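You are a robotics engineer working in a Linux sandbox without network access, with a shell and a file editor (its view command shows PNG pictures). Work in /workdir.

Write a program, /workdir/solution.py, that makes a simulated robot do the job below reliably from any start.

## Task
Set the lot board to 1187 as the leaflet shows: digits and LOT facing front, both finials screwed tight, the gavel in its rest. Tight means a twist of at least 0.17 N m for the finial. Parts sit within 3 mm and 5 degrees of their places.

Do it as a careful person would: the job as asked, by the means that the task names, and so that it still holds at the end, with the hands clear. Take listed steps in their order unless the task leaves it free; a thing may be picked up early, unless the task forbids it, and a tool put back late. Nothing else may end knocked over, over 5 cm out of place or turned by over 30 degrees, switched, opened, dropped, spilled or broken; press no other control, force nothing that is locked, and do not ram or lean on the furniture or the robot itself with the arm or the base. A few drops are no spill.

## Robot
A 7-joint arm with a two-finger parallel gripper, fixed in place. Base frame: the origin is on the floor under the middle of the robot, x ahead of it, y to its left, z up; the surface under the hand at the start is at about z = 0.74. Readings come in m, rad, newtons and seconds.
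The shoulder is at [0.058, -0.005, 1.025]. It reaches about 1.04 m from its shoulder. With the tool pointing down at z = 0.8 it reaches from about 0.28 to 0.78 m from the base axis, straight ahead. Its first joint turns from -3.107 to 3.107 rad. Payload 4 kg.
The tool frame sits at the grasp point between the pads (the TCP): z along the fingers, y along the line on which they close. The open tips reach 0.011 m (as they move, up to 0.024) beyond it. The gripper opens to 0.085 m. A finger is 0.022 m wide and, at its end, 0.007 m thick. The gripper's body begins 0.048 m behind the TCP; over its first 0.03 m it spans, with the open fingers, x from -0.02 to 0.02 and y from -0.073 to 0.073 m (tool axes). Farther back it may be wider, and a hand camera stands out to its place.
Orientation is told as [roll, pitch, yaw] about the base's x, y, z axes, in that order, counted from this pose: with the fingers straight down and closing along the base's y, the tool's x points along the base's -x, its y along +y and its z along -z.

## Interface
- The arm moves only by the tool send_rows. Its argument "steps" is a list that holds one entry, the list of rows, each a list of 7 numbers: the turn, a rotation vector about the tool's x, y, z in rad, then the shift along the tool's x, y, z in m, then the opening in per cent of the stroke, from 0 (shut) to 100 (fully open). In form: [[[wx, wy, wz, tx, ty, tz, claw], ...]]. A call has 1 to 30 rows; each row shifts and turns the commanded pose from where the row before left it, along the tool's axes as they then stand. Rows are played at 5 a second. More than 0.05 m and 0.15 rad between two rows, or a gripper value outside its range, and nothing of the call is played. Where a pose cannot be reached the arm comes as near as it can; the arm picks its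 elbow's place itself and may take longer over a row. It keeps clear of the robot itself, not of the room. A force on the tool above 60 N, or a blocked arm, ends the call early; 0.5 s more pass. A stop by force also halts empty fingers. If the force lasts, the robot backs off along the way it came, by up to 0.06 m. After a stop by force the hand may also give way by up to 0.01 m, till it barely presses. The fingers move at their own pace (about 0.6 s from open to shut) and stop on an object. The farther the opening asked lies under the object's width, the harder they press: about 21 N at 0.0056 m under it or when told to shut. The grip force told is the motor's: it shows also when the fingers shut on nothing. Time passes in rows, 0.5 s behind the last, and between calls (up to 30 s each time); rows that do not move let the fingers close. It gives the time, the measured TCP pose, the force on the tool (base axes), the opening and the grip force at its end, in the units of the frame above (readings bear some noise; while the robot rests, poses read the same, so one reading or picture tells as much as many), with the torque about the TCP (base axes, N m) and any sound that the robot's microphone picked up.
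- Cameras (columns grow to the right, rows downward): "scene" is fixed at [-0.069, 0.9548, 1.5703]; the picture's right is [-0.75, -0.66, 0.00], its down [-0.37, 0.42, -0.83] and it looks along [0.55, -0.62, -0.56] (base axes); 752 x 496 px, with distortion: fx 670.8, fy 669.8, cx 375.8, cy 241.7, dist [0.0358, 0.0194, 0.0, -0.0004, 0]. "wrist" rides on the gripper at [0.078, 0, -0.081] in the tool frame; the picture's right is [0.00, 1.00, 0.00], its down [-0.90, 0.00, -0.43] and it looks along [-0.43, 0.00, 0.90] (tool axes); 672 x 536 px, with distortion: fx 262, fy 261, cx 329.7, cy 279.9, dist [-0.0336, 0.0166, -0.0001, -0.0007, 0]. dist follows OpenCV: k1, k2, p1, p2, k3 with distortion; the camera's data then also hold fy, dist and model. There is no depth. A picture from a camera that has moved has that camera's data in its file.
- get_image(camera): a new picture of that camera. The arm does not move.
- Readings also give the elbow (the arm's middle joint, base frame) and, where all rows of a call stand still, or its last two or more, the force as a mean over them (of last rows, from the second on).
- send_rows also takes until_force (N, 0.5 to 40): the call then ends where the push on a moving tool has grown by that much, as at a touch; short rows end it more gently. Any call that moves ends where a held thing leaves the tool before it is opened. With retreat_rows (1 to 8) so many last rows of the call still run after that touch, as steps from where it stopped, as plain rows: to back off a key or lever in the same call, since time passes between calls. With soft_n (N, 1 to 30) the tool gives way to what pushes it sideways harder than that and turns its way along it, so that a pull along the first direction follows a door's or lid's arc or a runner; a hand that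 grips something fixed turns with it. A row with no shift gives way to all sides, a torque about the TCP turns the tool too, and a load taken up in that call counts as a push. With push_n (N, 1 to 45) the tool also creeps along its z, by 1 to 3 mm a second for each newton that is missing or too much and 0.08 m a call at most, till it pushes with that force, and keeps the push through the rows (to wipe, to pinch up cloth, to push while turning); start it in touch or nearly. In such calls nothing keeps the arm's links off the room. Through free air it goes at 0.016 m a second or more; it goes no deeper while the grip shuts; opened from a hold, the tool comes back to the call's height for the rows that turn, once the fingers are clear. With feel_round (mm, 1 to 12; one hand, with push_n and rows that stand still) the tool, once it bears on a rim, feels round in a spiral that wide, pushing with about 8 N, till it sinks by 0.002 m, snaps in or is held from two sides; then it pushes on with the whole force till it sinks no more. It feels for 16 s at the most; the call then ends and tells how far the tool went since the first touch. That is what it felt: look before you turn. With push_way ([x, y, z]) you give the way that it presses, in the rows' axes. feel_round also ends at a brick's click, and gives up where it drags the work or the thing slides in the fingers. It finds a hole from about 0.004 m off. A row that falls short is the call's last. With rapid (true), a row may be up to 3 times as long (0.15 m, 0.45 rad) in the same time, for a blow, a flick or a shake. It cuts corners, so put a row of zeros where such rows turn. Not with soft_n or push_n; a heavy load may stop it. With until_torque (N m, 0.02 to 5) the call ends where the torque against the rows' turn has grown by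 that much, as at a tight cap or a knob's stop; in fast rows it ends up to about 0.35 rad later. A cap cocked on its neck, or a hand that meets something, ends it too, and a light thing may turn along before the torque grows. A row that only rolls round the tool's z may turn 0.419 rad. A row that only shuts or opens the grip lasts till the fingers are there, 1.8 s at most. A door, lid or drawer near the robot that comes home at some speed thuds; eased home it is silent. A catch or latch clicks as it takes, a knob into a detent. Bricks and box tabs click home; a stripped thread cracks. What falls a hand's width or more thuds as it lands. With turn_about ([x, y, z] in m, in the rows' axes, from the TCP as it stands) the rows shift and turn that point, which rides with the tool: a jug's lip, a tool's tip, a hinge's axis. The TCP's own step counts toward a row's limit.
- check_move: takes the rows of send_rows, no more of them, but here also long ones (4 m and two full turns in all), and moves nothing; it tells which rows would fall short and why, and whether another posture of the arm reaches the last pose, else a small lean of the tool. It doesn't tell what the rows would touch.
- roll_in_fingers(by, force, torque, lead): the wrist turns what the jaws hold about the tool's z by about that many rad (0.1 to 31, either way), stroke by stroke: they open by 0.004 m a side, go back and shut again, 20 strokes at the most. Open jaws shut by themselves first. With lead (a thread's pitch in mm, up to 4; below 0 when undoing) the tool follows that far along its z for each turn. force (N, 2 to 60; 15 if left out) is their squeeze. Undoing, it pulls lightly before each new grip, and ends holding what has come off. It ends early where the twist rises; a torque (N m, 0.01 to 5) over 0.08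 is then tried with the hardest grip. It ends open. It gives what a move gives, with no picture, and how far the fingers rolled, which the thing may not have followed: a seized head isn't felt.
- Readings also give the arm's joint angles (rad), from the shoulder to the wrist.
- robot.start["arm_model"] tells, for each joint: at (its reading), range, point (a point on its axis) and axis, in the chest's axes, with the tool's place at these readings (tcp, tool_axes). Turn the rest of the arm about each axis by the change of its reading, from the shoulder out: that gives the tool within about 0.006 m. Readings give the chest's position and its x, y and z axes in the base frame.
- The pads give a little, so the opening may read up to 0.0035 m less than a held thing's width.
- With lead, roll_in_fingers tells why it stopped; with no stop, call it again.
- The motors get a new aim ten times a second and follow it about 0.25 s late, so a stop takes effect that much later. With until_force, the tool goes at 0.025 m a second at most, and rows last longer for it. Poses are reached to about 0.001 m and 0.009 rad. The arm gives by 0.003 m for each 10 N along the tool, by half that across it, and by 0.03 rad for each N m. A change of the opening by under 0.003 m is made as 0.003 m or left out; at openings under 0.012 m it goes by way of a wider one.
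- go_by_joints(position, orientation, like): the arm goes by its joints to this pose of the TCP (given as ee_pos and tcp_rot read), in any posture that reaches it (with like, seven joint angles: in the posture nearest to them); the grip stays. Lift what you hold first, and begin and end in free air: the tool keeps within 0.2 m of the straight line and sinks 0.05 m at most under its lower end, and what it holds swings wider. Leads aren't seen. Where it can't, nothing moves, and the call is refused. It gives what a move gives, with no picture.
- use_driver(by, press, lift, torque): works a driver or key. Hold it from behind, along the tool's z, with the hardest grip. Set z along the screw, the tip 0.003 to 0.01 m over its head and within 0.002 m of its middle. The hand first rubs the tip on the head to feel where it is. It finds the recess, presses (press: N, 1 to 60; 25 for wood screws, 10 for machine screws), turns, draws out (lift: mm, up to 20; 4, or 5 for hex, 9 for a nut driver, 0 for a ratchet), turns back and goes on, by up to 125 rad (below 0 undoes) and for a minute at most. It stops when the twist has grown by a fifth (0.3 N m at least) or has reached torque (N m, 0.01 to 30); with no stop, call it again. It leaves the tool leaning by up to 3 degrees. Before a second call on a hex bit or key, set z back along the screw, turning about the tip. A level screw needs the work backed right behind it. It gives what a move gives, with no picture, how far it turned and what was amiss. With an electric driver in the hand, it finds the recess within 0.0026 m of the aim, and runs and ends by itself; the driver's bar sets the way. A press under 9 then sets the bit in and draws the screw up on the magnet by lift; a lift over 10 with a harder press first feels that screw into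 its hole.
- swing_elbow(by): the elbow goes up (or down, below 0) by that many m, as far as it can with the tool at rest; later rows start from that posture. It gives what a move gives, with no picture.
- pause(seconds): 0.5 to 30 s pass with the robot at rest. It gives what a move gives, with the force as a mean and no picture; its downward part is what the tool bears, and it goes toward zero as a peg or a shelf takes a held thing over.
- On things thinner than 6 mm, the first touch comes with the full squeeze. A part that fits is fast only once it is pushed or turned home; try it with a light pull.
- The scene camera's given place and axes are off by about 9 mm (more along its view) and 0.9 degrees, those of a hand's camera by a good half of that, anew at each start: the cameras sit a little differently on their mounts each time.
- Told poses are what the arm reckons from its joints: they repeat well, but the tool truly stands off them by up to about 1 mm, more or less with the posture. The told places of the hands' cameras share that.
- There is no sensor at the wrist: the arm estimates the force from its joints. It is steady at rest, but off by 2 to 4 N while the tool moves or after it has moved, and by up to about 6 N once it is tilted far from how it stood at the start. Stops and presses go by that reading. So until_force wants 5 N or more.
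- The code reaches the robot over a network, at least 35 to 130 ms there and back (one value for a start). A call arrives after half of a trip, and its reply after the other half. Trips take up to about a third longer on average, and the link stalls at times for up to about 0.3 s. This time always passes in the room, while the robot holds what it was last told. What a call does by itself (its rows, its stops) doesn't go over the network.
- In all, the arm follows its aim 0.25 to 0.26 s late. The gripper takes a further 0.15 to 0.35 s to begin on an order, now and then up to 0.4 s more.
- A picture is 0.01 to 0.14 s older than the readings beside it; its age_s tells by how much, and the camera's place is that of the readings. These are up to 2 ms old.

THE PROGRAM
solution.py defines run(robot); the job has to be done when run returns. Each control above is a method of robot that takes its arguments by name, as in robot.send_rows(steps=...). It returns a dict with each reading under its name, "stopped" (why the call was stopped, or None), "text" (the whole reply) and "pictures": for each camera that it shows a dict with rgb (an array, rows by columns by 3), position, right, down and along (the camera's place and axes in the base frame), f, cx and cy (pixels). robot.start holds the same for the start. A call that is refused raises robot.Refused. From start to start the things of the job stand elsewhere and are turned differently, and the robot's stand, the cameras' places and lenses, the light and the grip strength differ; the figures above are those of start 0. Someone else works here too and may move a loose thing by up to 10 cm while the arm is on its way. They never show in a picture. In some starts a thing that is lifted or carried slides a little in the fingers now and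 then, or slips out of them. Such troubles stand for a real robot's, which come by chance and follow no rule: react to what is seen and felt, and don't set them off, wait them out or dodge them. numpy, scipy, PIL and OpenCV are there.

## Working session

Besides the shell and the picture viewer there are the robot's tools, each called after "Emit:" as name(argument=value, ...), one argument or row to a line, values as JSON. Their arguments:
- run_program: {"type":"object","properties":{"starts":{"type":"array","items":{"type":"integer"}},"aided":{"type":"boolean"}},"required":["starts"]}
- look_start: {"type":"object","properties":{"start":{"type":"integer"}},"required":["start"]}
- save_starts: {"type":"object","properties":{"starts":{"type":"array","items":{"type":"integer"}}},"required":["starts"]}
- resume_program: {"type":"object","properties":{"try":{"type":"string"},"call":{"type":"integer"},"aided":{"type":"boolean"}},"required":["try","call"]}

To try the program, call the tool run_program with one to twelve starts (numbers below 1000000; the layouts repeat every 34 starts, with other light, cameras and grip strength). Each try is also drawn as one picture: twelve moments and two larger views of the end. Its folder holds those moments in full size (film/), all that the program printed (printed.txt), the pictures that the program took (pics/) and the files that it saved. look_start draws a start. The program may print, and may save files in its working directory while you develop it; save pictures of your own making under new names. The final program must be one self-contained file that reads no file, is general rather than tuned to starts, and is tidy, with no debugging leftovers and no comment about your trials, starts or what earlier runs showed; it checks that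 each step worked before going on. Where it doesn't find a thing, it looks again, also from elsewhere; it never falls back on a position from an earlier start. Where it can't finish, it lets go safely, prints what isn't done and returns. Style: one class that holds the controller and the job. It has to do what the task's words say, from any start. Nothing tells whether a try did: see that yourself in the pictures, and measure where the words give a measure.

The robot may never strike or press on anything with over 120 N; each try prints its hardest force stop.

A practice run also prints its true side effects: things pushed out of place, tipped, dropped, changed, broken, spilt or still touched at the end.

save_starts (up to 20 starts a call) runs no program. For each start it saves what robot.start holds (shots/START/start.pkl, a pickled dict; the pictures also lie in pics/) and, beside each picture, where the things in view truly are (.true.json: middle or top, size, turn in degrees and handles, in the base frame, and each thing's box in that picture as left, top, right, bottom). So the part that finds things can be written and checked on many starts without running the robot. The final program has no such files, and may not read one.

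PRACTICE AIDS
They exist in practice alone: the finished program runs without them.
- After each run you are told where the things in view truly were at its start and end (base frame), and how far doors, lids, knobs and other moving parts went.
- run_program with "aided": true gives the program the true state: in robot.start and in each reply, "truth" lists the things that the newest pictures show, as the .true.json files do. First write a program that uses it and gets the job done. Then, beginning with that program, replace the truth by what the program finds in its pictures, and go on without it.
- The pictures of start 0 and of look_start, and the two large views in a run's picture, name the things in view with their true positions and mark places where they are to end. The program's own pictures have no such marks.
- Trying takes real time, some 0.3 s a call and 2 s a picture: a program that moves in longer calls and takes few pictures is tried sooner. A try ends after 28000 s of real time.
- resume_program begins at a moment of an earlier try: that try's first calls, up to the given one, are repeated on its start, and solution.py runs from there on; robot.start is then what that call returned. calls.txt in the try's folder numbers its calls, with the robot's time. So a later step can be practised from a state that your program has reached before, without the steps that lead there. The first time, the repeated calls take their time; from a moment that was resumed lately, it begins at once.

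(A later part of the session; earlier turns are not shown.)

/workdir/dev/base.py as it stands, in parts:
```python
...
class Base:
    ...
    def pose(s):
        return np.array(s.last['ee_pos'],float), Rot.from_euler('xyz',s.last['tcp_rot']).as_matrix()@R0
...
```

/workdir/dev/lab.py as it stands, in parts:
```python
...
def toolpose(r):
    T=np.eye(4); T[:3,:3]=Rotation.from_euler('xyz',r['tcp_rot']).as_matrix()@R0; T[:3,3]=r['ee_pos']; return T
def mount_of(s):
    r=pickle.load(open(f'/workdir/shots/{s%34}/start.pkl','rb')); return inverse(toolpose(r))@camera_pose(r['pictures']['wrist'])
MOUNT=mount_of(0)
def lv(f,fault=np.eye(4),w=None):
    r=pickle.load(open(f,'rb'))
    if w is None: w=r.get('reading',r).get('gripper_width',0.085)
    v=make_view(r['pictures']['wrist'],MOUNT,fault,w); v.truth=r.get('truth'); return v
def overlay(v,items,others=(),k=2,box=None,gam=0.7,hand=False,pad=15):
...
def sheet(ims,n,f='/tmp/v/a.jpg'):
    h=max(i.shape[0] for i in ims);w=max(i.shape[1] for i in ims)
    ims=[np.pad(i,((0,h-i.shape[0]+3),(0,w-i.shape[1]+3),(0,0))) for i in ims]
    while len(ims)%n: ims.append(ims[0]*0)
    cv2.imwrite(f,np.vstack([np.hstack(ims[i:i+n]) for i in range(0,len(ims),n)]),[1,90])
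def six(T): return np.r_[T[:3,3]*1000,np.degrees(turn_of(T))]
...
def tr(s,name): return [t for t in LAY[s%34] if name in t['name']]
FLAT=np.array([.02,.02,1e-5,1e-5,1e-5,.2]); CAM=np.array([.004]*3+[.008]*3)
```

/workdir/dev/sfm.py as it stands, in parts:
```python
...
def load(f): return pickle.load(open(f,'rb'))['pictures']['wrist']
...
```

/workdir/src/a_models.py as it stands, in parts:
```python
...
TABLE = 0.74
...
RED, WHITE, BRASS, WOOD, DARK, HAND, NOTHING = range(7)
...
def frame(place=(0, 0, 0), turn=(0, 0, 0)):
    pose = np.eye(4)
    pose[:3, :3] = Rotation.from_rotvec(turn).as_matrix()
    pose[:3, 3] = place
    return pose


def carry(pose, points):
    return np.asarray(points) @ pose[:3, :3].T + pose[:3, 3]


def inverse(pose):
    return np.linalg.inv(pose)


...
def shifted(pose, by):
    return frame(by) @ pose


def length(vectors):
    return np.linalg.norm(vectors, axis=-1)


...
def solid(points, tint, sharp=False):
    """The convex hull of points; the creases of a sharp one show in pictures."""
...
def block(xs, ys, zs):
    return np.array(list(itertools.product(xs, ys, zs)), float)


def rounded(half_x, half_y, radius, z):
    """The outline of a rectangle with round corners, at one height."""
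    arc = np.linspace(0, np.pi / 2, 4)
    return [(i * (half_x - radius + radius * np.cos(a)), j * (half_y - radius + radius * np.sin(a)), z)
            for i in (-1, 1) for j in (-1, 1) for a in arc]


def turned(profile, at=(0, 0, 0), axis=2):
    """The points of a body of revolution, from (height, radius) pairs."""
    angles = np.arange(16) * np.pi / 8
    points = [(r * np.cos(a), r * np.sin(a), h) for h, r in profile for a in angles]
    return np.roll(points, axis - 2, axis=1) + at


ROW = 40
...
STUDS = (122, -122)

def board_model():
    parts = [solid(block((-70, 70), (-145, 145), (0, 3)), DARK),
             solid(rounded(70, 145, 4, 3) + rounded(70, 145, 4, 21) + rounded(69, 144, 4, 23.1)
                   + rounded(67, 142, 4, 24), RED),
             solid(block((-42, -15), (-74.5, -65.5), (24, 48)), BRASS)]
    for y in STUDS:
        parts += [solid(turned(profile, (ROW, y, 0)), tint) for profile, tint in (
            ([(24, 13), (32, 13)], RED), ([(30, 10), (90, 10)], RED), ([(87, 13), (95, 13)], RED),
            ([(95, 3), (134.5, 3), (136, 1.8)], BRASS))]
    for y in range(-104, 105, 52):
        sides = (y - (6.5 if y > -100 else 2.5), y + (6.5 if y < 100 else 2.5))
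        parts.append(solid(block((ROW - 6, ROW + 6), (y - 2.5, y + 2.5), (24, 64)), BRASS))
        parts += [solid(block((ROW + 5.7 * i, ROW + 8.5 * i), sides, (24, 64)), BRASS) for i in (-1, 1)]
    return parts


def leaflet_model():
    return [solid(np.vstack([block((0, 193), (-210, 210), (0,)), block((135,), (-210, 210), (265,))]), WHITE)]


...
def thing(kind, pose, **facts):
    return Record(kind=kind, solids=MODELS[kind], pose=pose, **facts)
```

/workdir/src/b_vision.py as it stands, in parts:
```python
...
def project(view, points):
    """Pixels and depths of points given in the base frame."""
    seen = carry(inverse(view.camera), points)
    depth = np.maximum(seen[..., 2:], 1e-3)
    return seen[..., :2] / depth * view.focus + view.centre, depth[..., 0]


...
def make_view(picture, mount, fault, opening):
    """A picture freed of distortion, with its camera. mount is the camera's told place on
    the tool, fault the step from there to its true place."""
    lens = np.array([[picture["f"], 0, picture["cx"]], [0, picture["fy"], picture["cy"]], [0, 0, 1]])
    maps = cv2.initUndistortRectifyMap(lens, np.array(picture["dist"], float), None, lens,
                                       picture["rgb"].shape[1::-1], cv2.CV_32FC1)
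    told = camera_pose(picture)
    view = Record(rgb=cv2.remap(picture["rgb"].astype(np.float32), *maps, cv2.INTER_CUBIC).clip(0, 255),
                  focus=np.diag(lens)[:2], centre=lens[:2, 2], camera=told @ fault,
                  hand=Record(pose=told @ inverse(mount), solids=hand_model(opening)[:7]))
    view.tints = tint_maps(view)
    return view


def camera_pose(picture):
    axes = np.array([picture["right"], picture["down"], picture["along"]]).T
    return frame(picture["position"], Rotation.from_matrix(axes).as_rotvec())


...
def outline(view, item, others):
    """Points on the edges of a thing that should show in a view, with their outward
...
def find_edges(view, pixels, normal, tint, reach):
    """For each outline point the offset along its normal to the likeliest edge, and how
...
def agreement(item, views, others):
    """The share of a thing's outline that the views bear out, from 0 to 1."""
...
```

View /tmp/v/a.jpg

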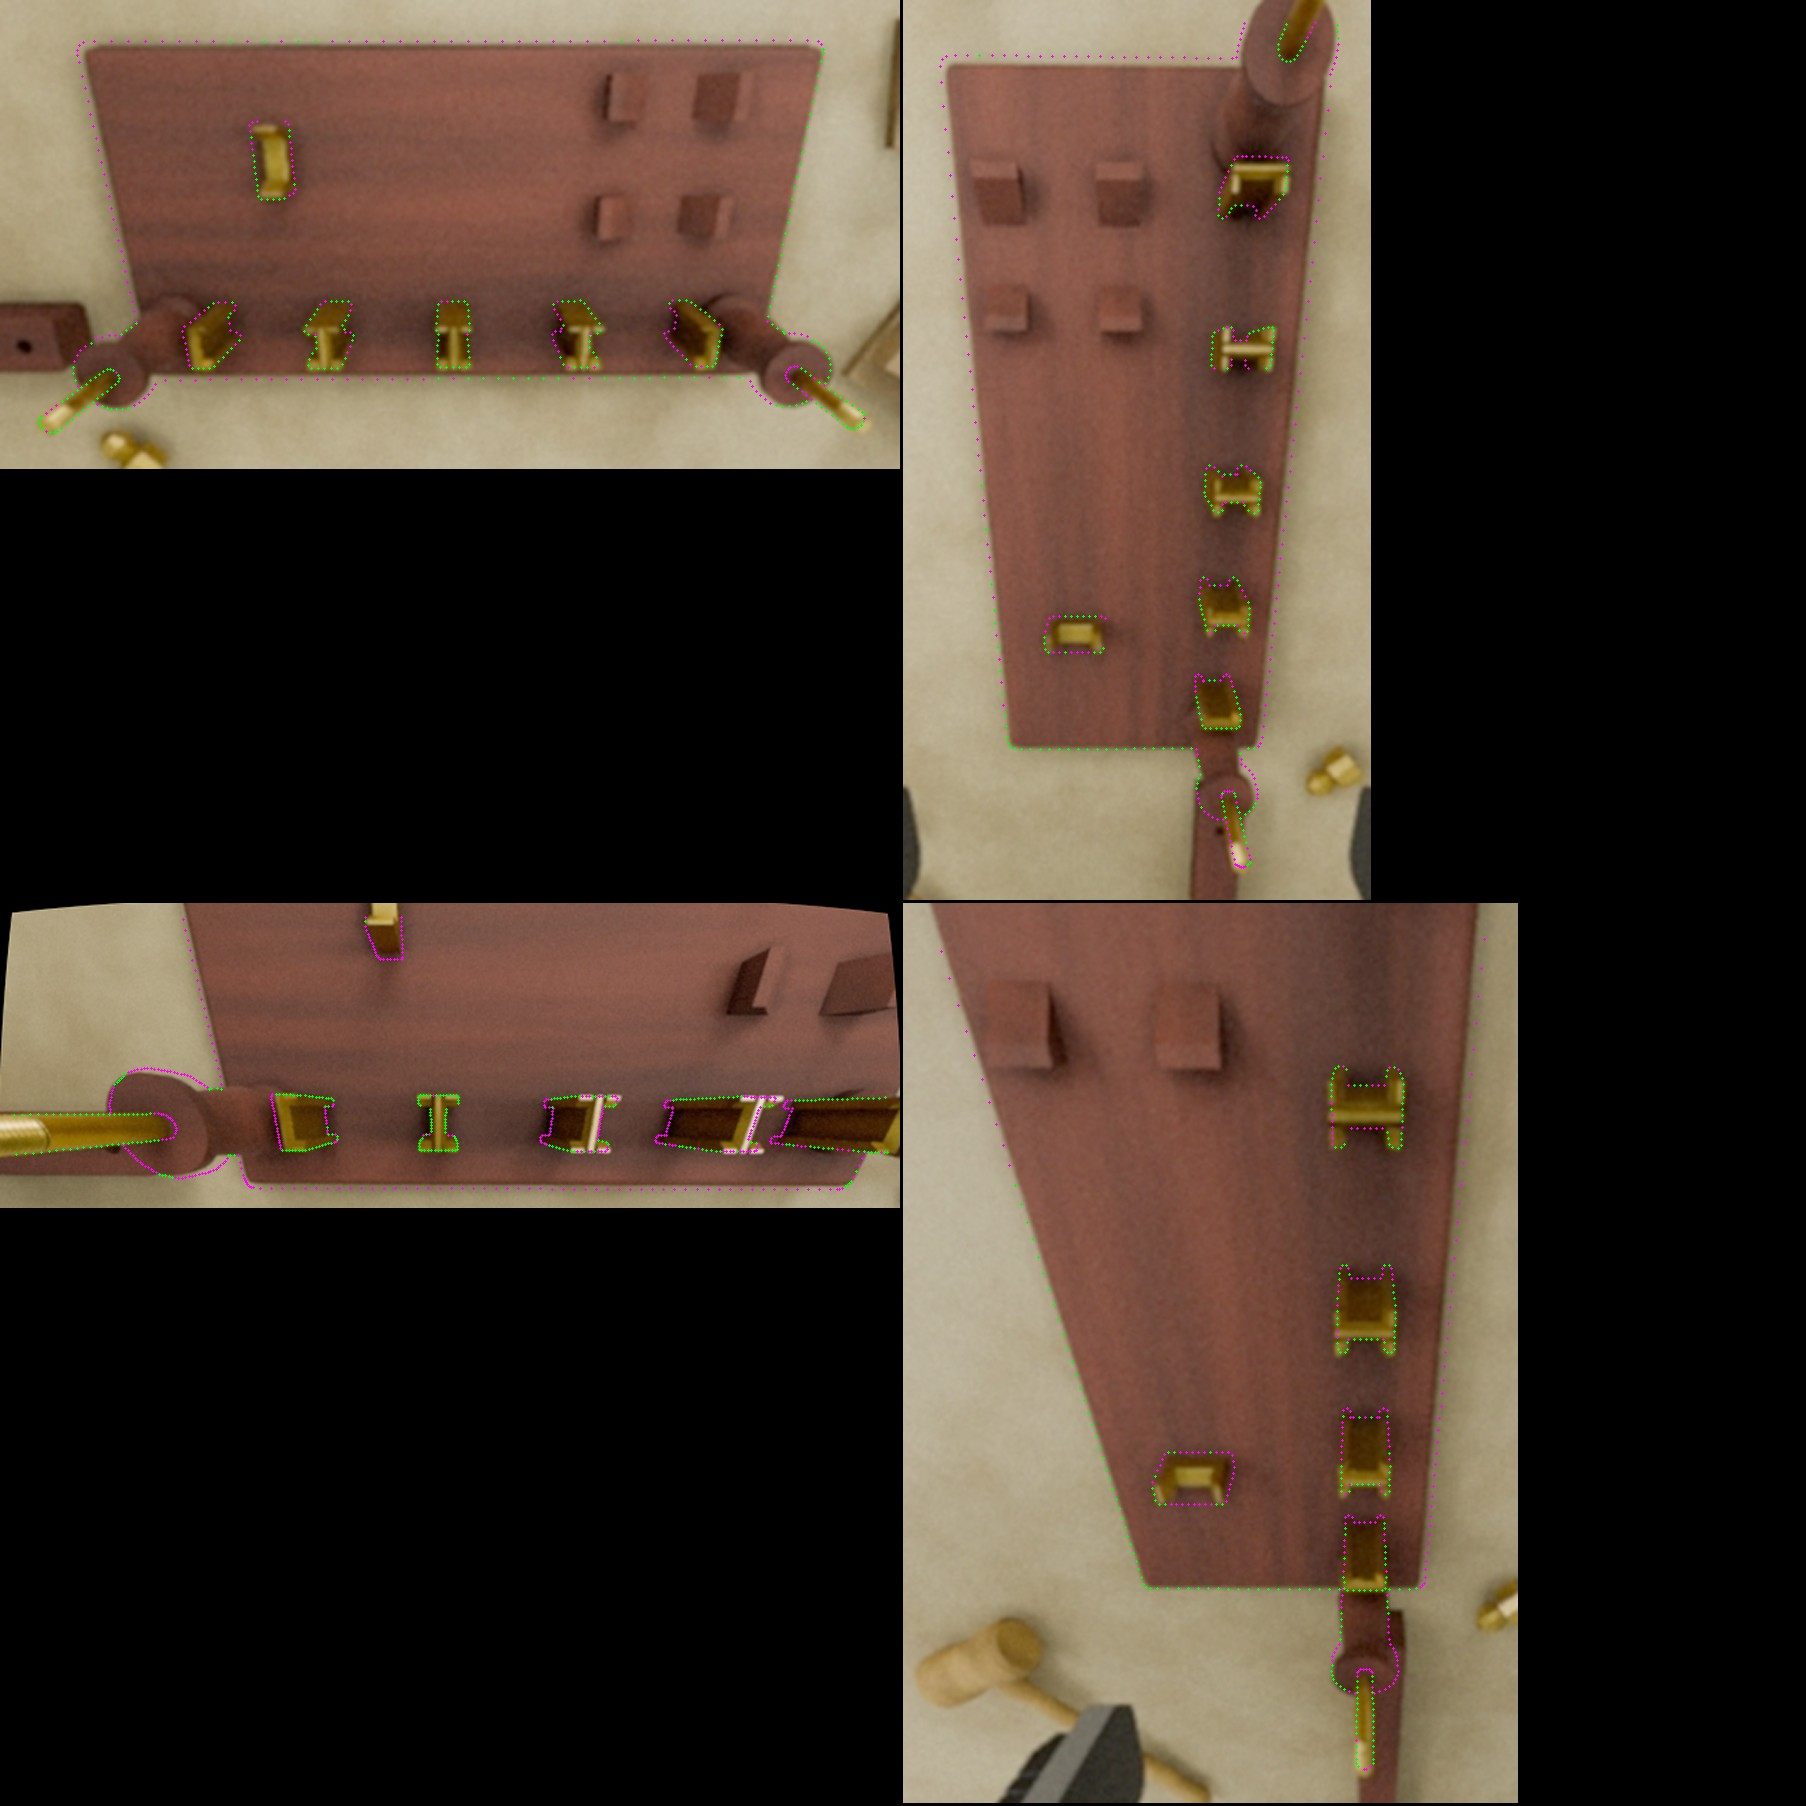

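```bash
cd /workdir; sed -i 's/\*maps, cv2.INTER_CUBIC).clip(0, 255),/*maps, cv2.INTER_CUBIC,\n                                borderMode=cv2.BORDER_REPLICATE).clip(0, 255),/' src/b_vision.py; cat > /tmp/s.py <<'E'
import sys; sys.path.insert(0,'/workdir/dev')
from lab import *
for s in (3,6):
  M=[]
  for f in sorted(glob.glob(f'runs/007_start{s}/[tfgr]*.pkl')):
    r=pickle.load(open(f,'rb')); M.append(six(inverse(toolpose(r['reading']))@camera_pose(r['pictures']['wrist'])))
  print(s,np.mean(M,0),np.std(M,0),six(mount_of(s)))
print(np.mean([six(mount_of(s)) for s in range(34)],0),np.std([six(mount_of(s)) for s in range(34)],0))
V=[lv(f'runs/005_start8/w{i}.pkl') for i in (13,14,15,16,22,23)]
sheet([overlay(v,[],k=1.4,box=(0,0,672,380)) for v in V],2)
E
python3 /tmp/s.py
```

```text
3 [ 77.2   -0.28 -81.06 -19.96 -19.99  88.4 ] [0.22 0.29 0.28 0.06 0.05 0.04] [ 77.2    0.3  -81.   -20.02 -19.96  88.41]
6 [ 77.16  -0.25 -81.05 -19.99 -19.92  88.43] [0.25 0.31 0.25 0.05 0.05 0.05] [ 76.84   0.3  -81.35 -20.04 -19.98  88.4 ]
[ 77.04   0.06 -81.09 -19.99 -19.99  88.37] [0.49 0.28 0.2  0.07 0.06 0.07]
```

View /tmp/v/a.jpg

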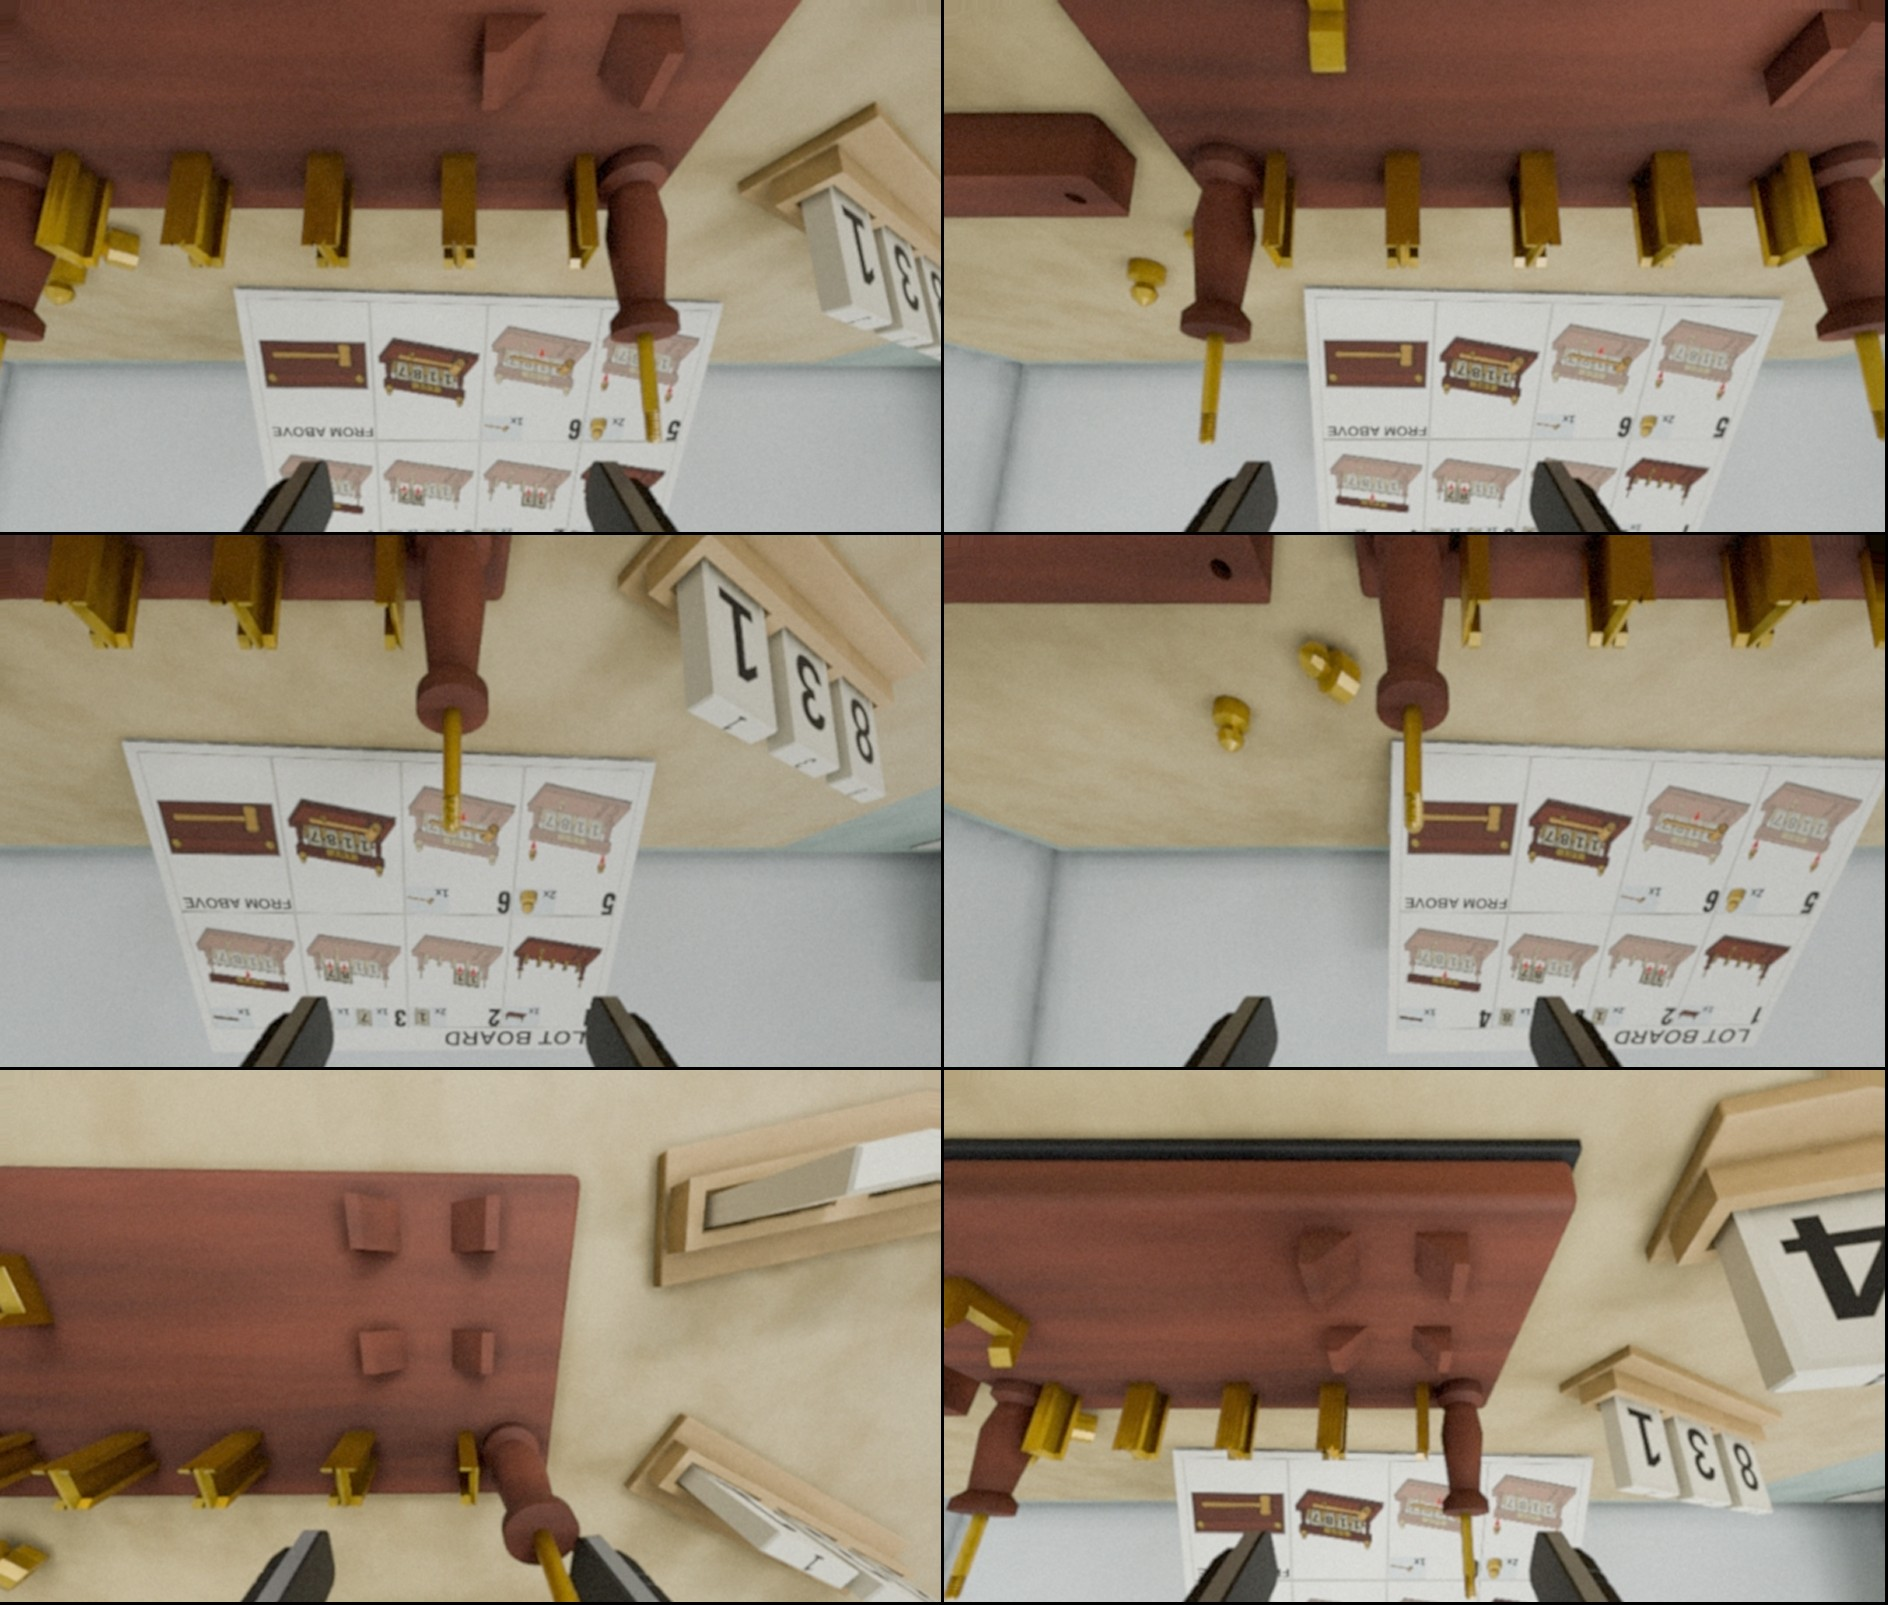

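```bash
cd /workdir; cat >> dev/lab.py <<'E'
def shapefit(make,par,jobs,sig=None,cam=True,spans=(4,3,2,2),verbose=True):
    """make(par)->list of (points_mm,tint); jobs: list of dict(item,views,others,slack). Camera fault per job."""
    from scipy.optimize import least_squares
    keys=list(par); x0=np.array([par[k] for k in keys],float); x=x0.copy(); sig=np.array([(sig or {}).get(k,3.) for k in keys])
    for span in spans:
        parts=make(dict(zip(keys,x))); solids=[solid(p,t) for p,t in parts]; M=[]
        for ji,j in enumerate(jobs):
            it=j['item']; it.solids=solids
            for v in j['views']:
                pts,n,t=outline(v,it,j.get('others',[]))
                if not len(pts): continue
                px=project(v,carry(it.pose,pts))[0]; off,cl=find_edges(v,px,n,t,span); q=px+n*off[:,None]
                own=np.argmin([abs((pts@s.planes[:,:3].T+s.planes[:,3]).max(1))+(t!=s.tint) for s in solids],0)
                for k in set(own):
                    m=(own==k)&(cl>0.2)
                    if m.any(): M.append((ji,v,k,q[m],np.sqrt(cl[m])))
        nj=len(jobs); per=12 if cam else 6
        def res(y):
            P=[np.asarray(p,float)*MM for p,t in make(dict(zip(keys,y)))]; o=[]; e=y[len(keys):].reshape(nj,per)
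            T=[frame(j['item'].pose[:3,3]+a[:3]*MM,a[3:6]*.01)@shifted(j['item'].pose,-j['item'].pose[:3,3]) for j,a in zip(jobs,e)]
            C=[frame(a[6:9]*MM,a[9:]*.01) if cam else np.eye(4) for a in e]; cache={}
            for ji,v,k,q,w in M:
                if (ji,id(v)) not in cache: cache[ji,id(v)]=inverse(v.camera@C[ji])@T[ji]
                s=carry(cache[ji,id(v)],P[k]); px=s[:,:2]/np.maximum(s[:,2:],.005)*v.focus+v.centre
                eq=ConvexHull(px).equations; o.append((q@eq[:,:2].T+eq[:,2]).max(1)*w)
            return np.concatenate(o),T,C
        y=np.r_[x,np.zeros(nj*per)]; S_=np.r_[sig,np.concatenate([np.r_[j['slack'][:3]/MM,j['slack'][3:]*100,[5]*3+[1]*3][:per] for j in jobs])]; y0=np.r_[x0,np.zeros(nj*per)]
        r=res(y)[0]; J=np.array([(res(y+0.02*d)[0]-r)/0.02 for d in np.eye(len(y))]).T; dy=0*y
        for tol in (span*.6,span*.4,span*.25,span*.2,span*.2):
            w=1/(1+((r+J@dy)/tol)**2)**2; dy=np.linalg.solve(J.T@(J*w[:,None])+np.diag(S_**-2.),-J.T@(r*w)-(y-y0)/S_**2)
        y+=dy; x=y[:len(keys)]; r,T,C=res(y)
        for j,t,c in zip(jobs,T,C):
            j['item'].pose=t; j['fault']=j.get('fault',np.eye(4))@c
            for v in j['views']: v.camera=v.camera@c
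        if verbose: print(span,len(r),np.median(abs(r)).round(3))
    sd=np.sqrt(np.diag(np.linalg.inv(J.T@(J*w[:,None])+np.diag(S_**-2.))))
    print(', '.join(f'{k} {a:.2f}±{b:.2f}' for k,a,b in zip(keys,x,sd)))
    solids=[solid(p,t) for p,t in make(dict(zip(keys,x)))]
    for j in jobs: j['item'].solids=solids
    return dict(zip(keys,x))
E
cat > /tmp/s.py <<'E'
import sys; sys.path.insert(0,'/workdir/dev')
from lab import *
def make(p):
    p=Record(**p); r=p.er
    P=[(block((p.fx-p.fa,p.fx+p.fa),(-p.fb,p.fb),(0,p.fh)),DARK),
       (np.array(rounded(p.a,p.b,p.cr,p.fh)+sum([rounded(p.a-r*(1-np.cos(t)),p.b-r*(1-np.cos(t)),p.cr,p.top-r+r*np.sin(t)) for t in np.radians([0,30,60,90])],[]))+(p.bx,0,0),RED),
       (block((p.c0,p.c1),(p.cy-p.cw,p.cy+p.cw),(p.top,p.ch)),BRASS)]
    for y in (-p.sy,p.sy):
        P+=[(turned(pr,(40,y,0)),t) for pr,t in (([(p.top,p.r0),(30,p.r0)],RED),([(30,8),(50,p.r1),(90,p.r2)],RED),([(p.h3-3,p.r2),(p.h3,p.r3),(p.h4,p.r3)],RED),([(p.h4,p.rs),(p.hs-1,p.rs),(p.hs,p.rs-1)],BRASS))]
    for k in range(-2,3):
        y=k*p.pitch; sides=(y-(p.gf if k>-2 else p.ge),y+(p.gf if k<2 else p.ge))
        P.append((block((p.gx-6,p.gx+6),(y-p.gw,y+p.gw),(p.top,p.gh2)),BRASS))
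        P+=[(block((p.gx+p.gi*i,p.gx+p.go*i),sides,(p.top,p.gh)),BRASS) for i in (-1,1)]
    return P
par=dict(fx=0,fa=70,fb=145,fh=3,a=68.5,b=143,bx=0,cr=4,er=3,top=24,c0=-42,c1=-15,cy=-70,cw=4,ch=46,sy=122,r0=12,r1=10,r2=8,h3=90,r3=12,h4=95,rs=3,hs=136,pitch=52,gf=6.5,ge=2,gx=40,gw=2,gh=64,gh2=62,gi=5.7,go=8.5)
F,P=pickle.load(open('dev/cal8.pkl','rb'))
V=[lv(f'runs/005_start8/w{i}.pkl',F) for i in range(24)]
B=thing('board',P)
oth=[thing('rail',frame(t['centre'],(0,0,np.radians(t['yaw']+90)))) for t in tr(8,'rail')]
j=dict(item=B,views=V,others=oth,slack=FLAT,fault=F)
par=shapefit(make,par,[j],spans=(5,4,3,2,2))
print(six(B.pose),six(j['fault']))
for v in V:
    b=thing('board',B.pose); b.solids=B.solids; fit(b,[v],oth,np.array([.005]*3+[1e-5,1e-5,.02]),reach=3); print((six(b.pose)-six(B.pose))[[0,1,2,5]],round(agreement(b,[v],oth),2),(v.camera[:3,3]-B.pose[:3,3]).round(2))
pickle.dump((j['fault'],B.pose),open('dev/cal8b.pkl','wb'))
sheet([overlay(V[i],[B],oth,k=900,box='auto') for i in (0,13,12,23,22,16)],2)
E
time python3 /tmp/s.py
```

```text
5 12297 0.308
4 12616 0.307
3 12550 0.288
2 12354 0.276
2 12346 0.273
fx 0.10±0.10, fa 69.65±0.10, fb 144.29±0.08, fh 7.19±0.15, a 67.78±0.05, b 142.75±0.07, bx -0.01±0.04, cr 3.98±0.21, er 3.55±0.22, top 23.32±0.10, c0 -40.22±0.14, c1 -15.75±0.10, cy -70.17±0.08, cw 3.76±0.08, ch 45.55±0.20, sy 121.91±0.03, r0 14.49±0.26, r1 11.37±0.07, r2 7.28±0.10, h3 88.70±0.12, r3 11.94±0.03, h4 94.54±0.07, rs 2.90±0.02, hs 135.36±0.11, pitch 51.86±0.02, gf 6.27±0.04, ge 0.34±0.08, gx 39.98±0.03, gw 1.05±0.07, gh 63.38±0.09, gh2 63.39±0.14, gi 5.51±0.06, go 8.61±0.02
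[529.16  49.9  740.    -0.     0.     0.04] [ 0.21 -0.64 -5.44 -0.2   0.18  0.05]
[-0.26 -0.04  0.26 -0.01] 0.71 [-0.04  0.    0.31]
[ 0.06 -0.2   0.05  0.01] 0.69 [-0.03 -0.03  0.31]
[ 0.3   0.05  0.07 -0.02] 0.7 [-0.02 -0.04  0.31]
[ 0.17 -0.29 -0.01 -0.  ] 0.69 [-0.03 -0.04  0.31]
[-0.02 -0.3   0.05 -0.  ] 0.68 [-0.03  0.03  0.31]
[-0.27 -0.41  0.01 -0.04] 0.66 [-0.    0.04  0.31]
[ 0.11 -0.04  0.5  -0.05] 0.66 [0.07 0.   0.31]
[ 0.11 -0.04 -0.25 -0.01] 0.77 [-0.2   0.    0.24]
[-0.07 -0.02 -0.02  0.02] 0.66 [-0.09 -0.16  0.25]
[ 0.19 -0.11  0.26 -0.01] 0.64 [0.   0.21 0.25]
[ 0.   -0.18  0.17  0.  ] 0.62 [0.04 0.05 0.19]
[-0.12 -0.06 -0.01  0.  ] 0.62 [ 0.04 -0.    0.19]
[ 0.07 -0.14  0.35  0.01] 0.59 [ 0.04 -0.05  0.19]
[ 0.23  0.01 -0.04  0.03] 0.67 [-0.09  0.05  0.14]
[-0.21 -0.19 -0.14  0.02] 0.68 [-0.09 -0.05  0.14]
[ 0.57  0.11 -0.28 -0.01] 0.69 [-0.07  0.12  0.18]
[ 0.01  0.06 -0.2   0.08] 0.65 [-0.07 -0.13  0.18]
[-0.15  0.41  0.85 -0.02] 0.55 [0.04 0.12 0.25]
[-0.15 -0.28  0.83  0.06] 0.5 [ 0.04 -0.12  0.25]
[ 0.1  -0.51  0.47  0.02] 0.6 [ 0.01 -0.12  0.28]
[-0.05 -0.34  0.38 -0.03] 0.65 [0.04 0.07 0.25]
[-0.1   0.02 -0.12  0.03] 0.65 [-0.08 -0.14  0.23]
[ 0.09  0.12  0.1  -0.02] 0.64 [-0.03  0.09  0.19]
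[ 0.38 -0.01 -0.58  0.01] 0.77 [-0.14  0.09  0.13]
real	0m8.905s
user	0m12.266s
sys	0m0.296s
```

View /tmp/v/a.jpg

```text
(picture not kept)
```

```bash
cd /workdir; python3 - <<'E'
s=open('src/a_models.py').read()
a=s.index('def board_model():'); b=s.index('def leaflet_model')
s=s[:a]+'''def board_model():
    base = [rounded(68 - inset, 143 - inset, 4, z) for inset, z in ((0, 8), (0, 20.4), (0.5, 22.2), (1.8, 23.5), (3.6, 24))]
    parts = [solid(block((-69.8, 69.8), (-144.6, 144.6), (0, 7.8)), DARK), solid(np.vstack(base), RED),
             solid(block((-40.2, -15.8), (-73.8, -66.2), (24, 46)), BRASS)]
    for y in STUDS:
        parts += [solid(turned(profile, (ROW, y, 0)), tint) for profile, tint in (
            ([(24, 13), (30, 13)], RED), ([(30, 8), (50.5, 11.4), (90, 7.3)], RED),
            ([(86.3, 7.3), (89.3, 12), (95, 12)], RED), ([(95, 2.9), (135, 2.9), (136, 2)], BRASS))]
    for y in range(-104, 105, 52):
        sides = (y - (6.3 if y > -100 else 0.5), y + (6.3 if y < 100 else 0.5))
        parts.append(solid(block((ROW - 6, ROW + 6), (y - 1.2, y + 1.2), (24, 64)), BRASS))
        parts += [solid(np.vstack([block((ROW + 5.5 * i,), sides, (24, 60)),
                                   block((ROW + 8.6 * i,), sides, (24, 64))]), BRASS) for i in (-1, 1)]
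    return parts


'''+s[b:]
open('src/a_models.py','w').write(s)
s=open('dev/lab.py').read()
s=s.replace("MOUNT=mount_of(0)","MOUNT=frame((.077,0,-.081),np.radians([-19.99,-19.99,88.37]))")
s+='''
KIND={'lot board':'board','header rail':'rail','finial':'finial','gavel':'gavel','tile holder':'holder','leaflet':'leaflet'}
def from_truth(t):
    n=t['name']; k='tile' if n.startswith('number') else KIND.get(n)
    if not k: return None
    T=frame(t['centre'],(0,0,np.radians(t['yaw']+90)))
    if k in('board','holder'): T[2,3]=TABLE
    if k=='leaflet': T[2,3]=TABLE; T=T@frame((-.0965,0,0))
    if k=='gavel': T=T@frame((0,.0905,0.004),(0.04,0,0))
    if k=='finial': T=T@frame(turn=(np.radians(t['tilt']),0,0))@frame((0,0,-.009))
    return thing(k,T,name=n)
def scene(T): return [x for x in map(from_truth,T) if x]
'''
open('dev/lab.py','w').write(s)
E
cat > /tmp/s.py <<'E'
import sys; sys.path.insert(0,'/workdir/dev')
from lab import *
C={}
for s in (3,6,14,20,24,27,32,33):
    fs=[f for n in ('s0','t0a','t1a','t0d','t1d','t2d','t3d','ra','ga','fa') for f in glob.glob(f'runs/007_start{s}/{n}.pkl')]
    V=[lv(f) for f in fs]; B=from_truth(tr(s,'lot board')[0]); P=B.pose
    F=fit(B,V,[],FLAT,reach=14,camera_slack=CAM); C[s]=F
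    print(s,len(V),(six(B.pose)-six(P))[[0,1,5]],six(F),round(agreement(B,V,[]),2))
V=[lv(f'runs/005_start8/w{i}.pkl') for i in range(24)]; B=from_truth(tr(8,'lot board')[0]); P=B.pose
C[8]=fit(B,V,[],FLAT,reach=14,camera_slack=CAM); print(six(B.pose)-six(P),six(C[8]))
pickle.dump(C,open('dev/cal.pkl','wb'))
ims=[]
def add(f,s,kind,n=1):
    v=lv(f,C[s]); A=scene(v.truth)
    its=sorted([a for a in A if a.kind==kind],key=lambda a:length(a.pose[:3,3]-v.hand.pose[:3,3]))[:n]
    for it in its: ims.append(overlay(v,[it],[a for a in A if a is not it],k=420,box='auto',pad=8))
for s in (3,14,20): add(f'runs/007_start{s}/fa.pkl',s,'finial')
add('runs/007_start3/fd.pkl',3,'finial')
for i in (16,): add(f'runs/005_start8/w{i}.pkl',8,'finial',2)
add('runs/007_start3/gb.pkl',3,'gavel'); add('runs/007_start3/ga.pkl',3,'gavel');add('runs/007_start3/rb.pkl',3,'rail');add('runs/005_start8/w22.pkl',8,'holder');add('runs/005_start8/w15.pkl',8,'leaflet');add('runs/004_start8/v1.pkl',8,'leaflet')
sheet(ims,4)
E
time python3 /tmp/s.py
```

```text
3 10 [ 0.15  0.31 -0.04] [-2.04  0.76 -5.25  0.03 -0.07 -0.22] 0.51
6 10 [ 0.6   0.61 -0.03] [ 2.94  0.82  4.27 -0.1  -0.32  0.14] 0.6Traceback (most recent call last):
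  File "/tmp/s.py", line 6, in <module>
    V=[lv(f) for f in fs]; B=from_truth(tr(s,'lot board')[0]); P=B.pose
                                        ~~~~~~~~~~~~~~~~~^^^
IndexError: list index out of range

real	0m3.071s
user	0m5.327s
sys	0m0.172s
```

View /tmp/v/a.jpg

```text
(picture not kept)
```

```bash
cd /workdir; rm /tmp/v/a.jpg; python3 - <<'E'
s=open('/tmp/s.py').read()
s=s.replace("B=from_truth(tr(s,'lot board')[0]); P=B.pose","B=[a for v in V for a in scene(v.truth) if a.kind=='board'][0]; P=B.pose")
open('/tmp/s.py','w').write(s)
E
python3 /tmp/s.py
```

```text
3 10 [ 0.15  0.31 -0.04] [-2.04  0.76 -5.25  0.03 -0.07 -0.22] 0.51
6 10 [ 0.6   0.61 -0.03] [ 2.94  0.82  4.27 -0.1  -0.32  0.14] 0.6
14 10 [0.86 0.21 0.04] [  0.06  -3.15 -10.47  -0.25   0.36   0.03] 0.6
20 9 [ 0.1  -0.67  0.01] [ 3.25  0.38 -7.66 -0.2  -0.22  0.27] 0.61
24 10 [ 0.36 -0.8  -0.04] [ 3.94  4.21 -3.45 -0.17 -0.06 -0.35] 0.51
27 8 [-0.11  0.51  0.06] [-3.37 -0.56 10.   -0.28 -0.08  0.05] 0.59
32 9 [-0.58 -0.2   0.04] [-1.84  0.25 -3.72  0.42 -0.28  0.05] 0.66
33 9 [0.19 1.6  0.07] [  2.19  -1.03 -11.    -0.61  -0.13  -0.15] 0.58
[-0.75 -0.15 -0.01 -0.    0.    0.07] [ 0.27 -0.11 -5.99 -0.17  0.18  0.03]Traceback (most recent call last):
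  File "/tmp/s.py", line 19, in <module>
    for i in (16,): add(f'runs/005_start8/w{i}.pkl',8,'finial',2)
                    ~~~^^^^^^^^^^^^^^^^^^^^^^^^^^^^^^^^^^^^^^^^^^
  File "/tmp/s.py", line 14, in add
    v=lv(f,C[s]); A=scene(v.truth)
                    ~~~~~^^^^^^^^^
  File "/workdir/dev/lab.py", line 98, in scene
    def scene(T): return [x for x in map(from_truth,T) if x]
                                     ~~~^^^^^^^^^^^^^^
TypeError: 'NoneType' object is not iterable
```

View /tmp/v/a.jpg

```text
The path /tmp/v/a.jpg does not exist. Please provide a valid path.
```

```bash
cd /workdir; sed -i 's/A=scene(v.truth)$/A=scene(v.truth or LAY[s])/; s/range(24)\]; B/range(24)]; B/' /tmp/s.py; python3 /tmp/s.py | tail -1
```

```text
[-0.75 -0.15 -0.01 -0.    0.    0.07] [ 0.27 -0.11 -5.99 -0.17  0.18  0.03]
```

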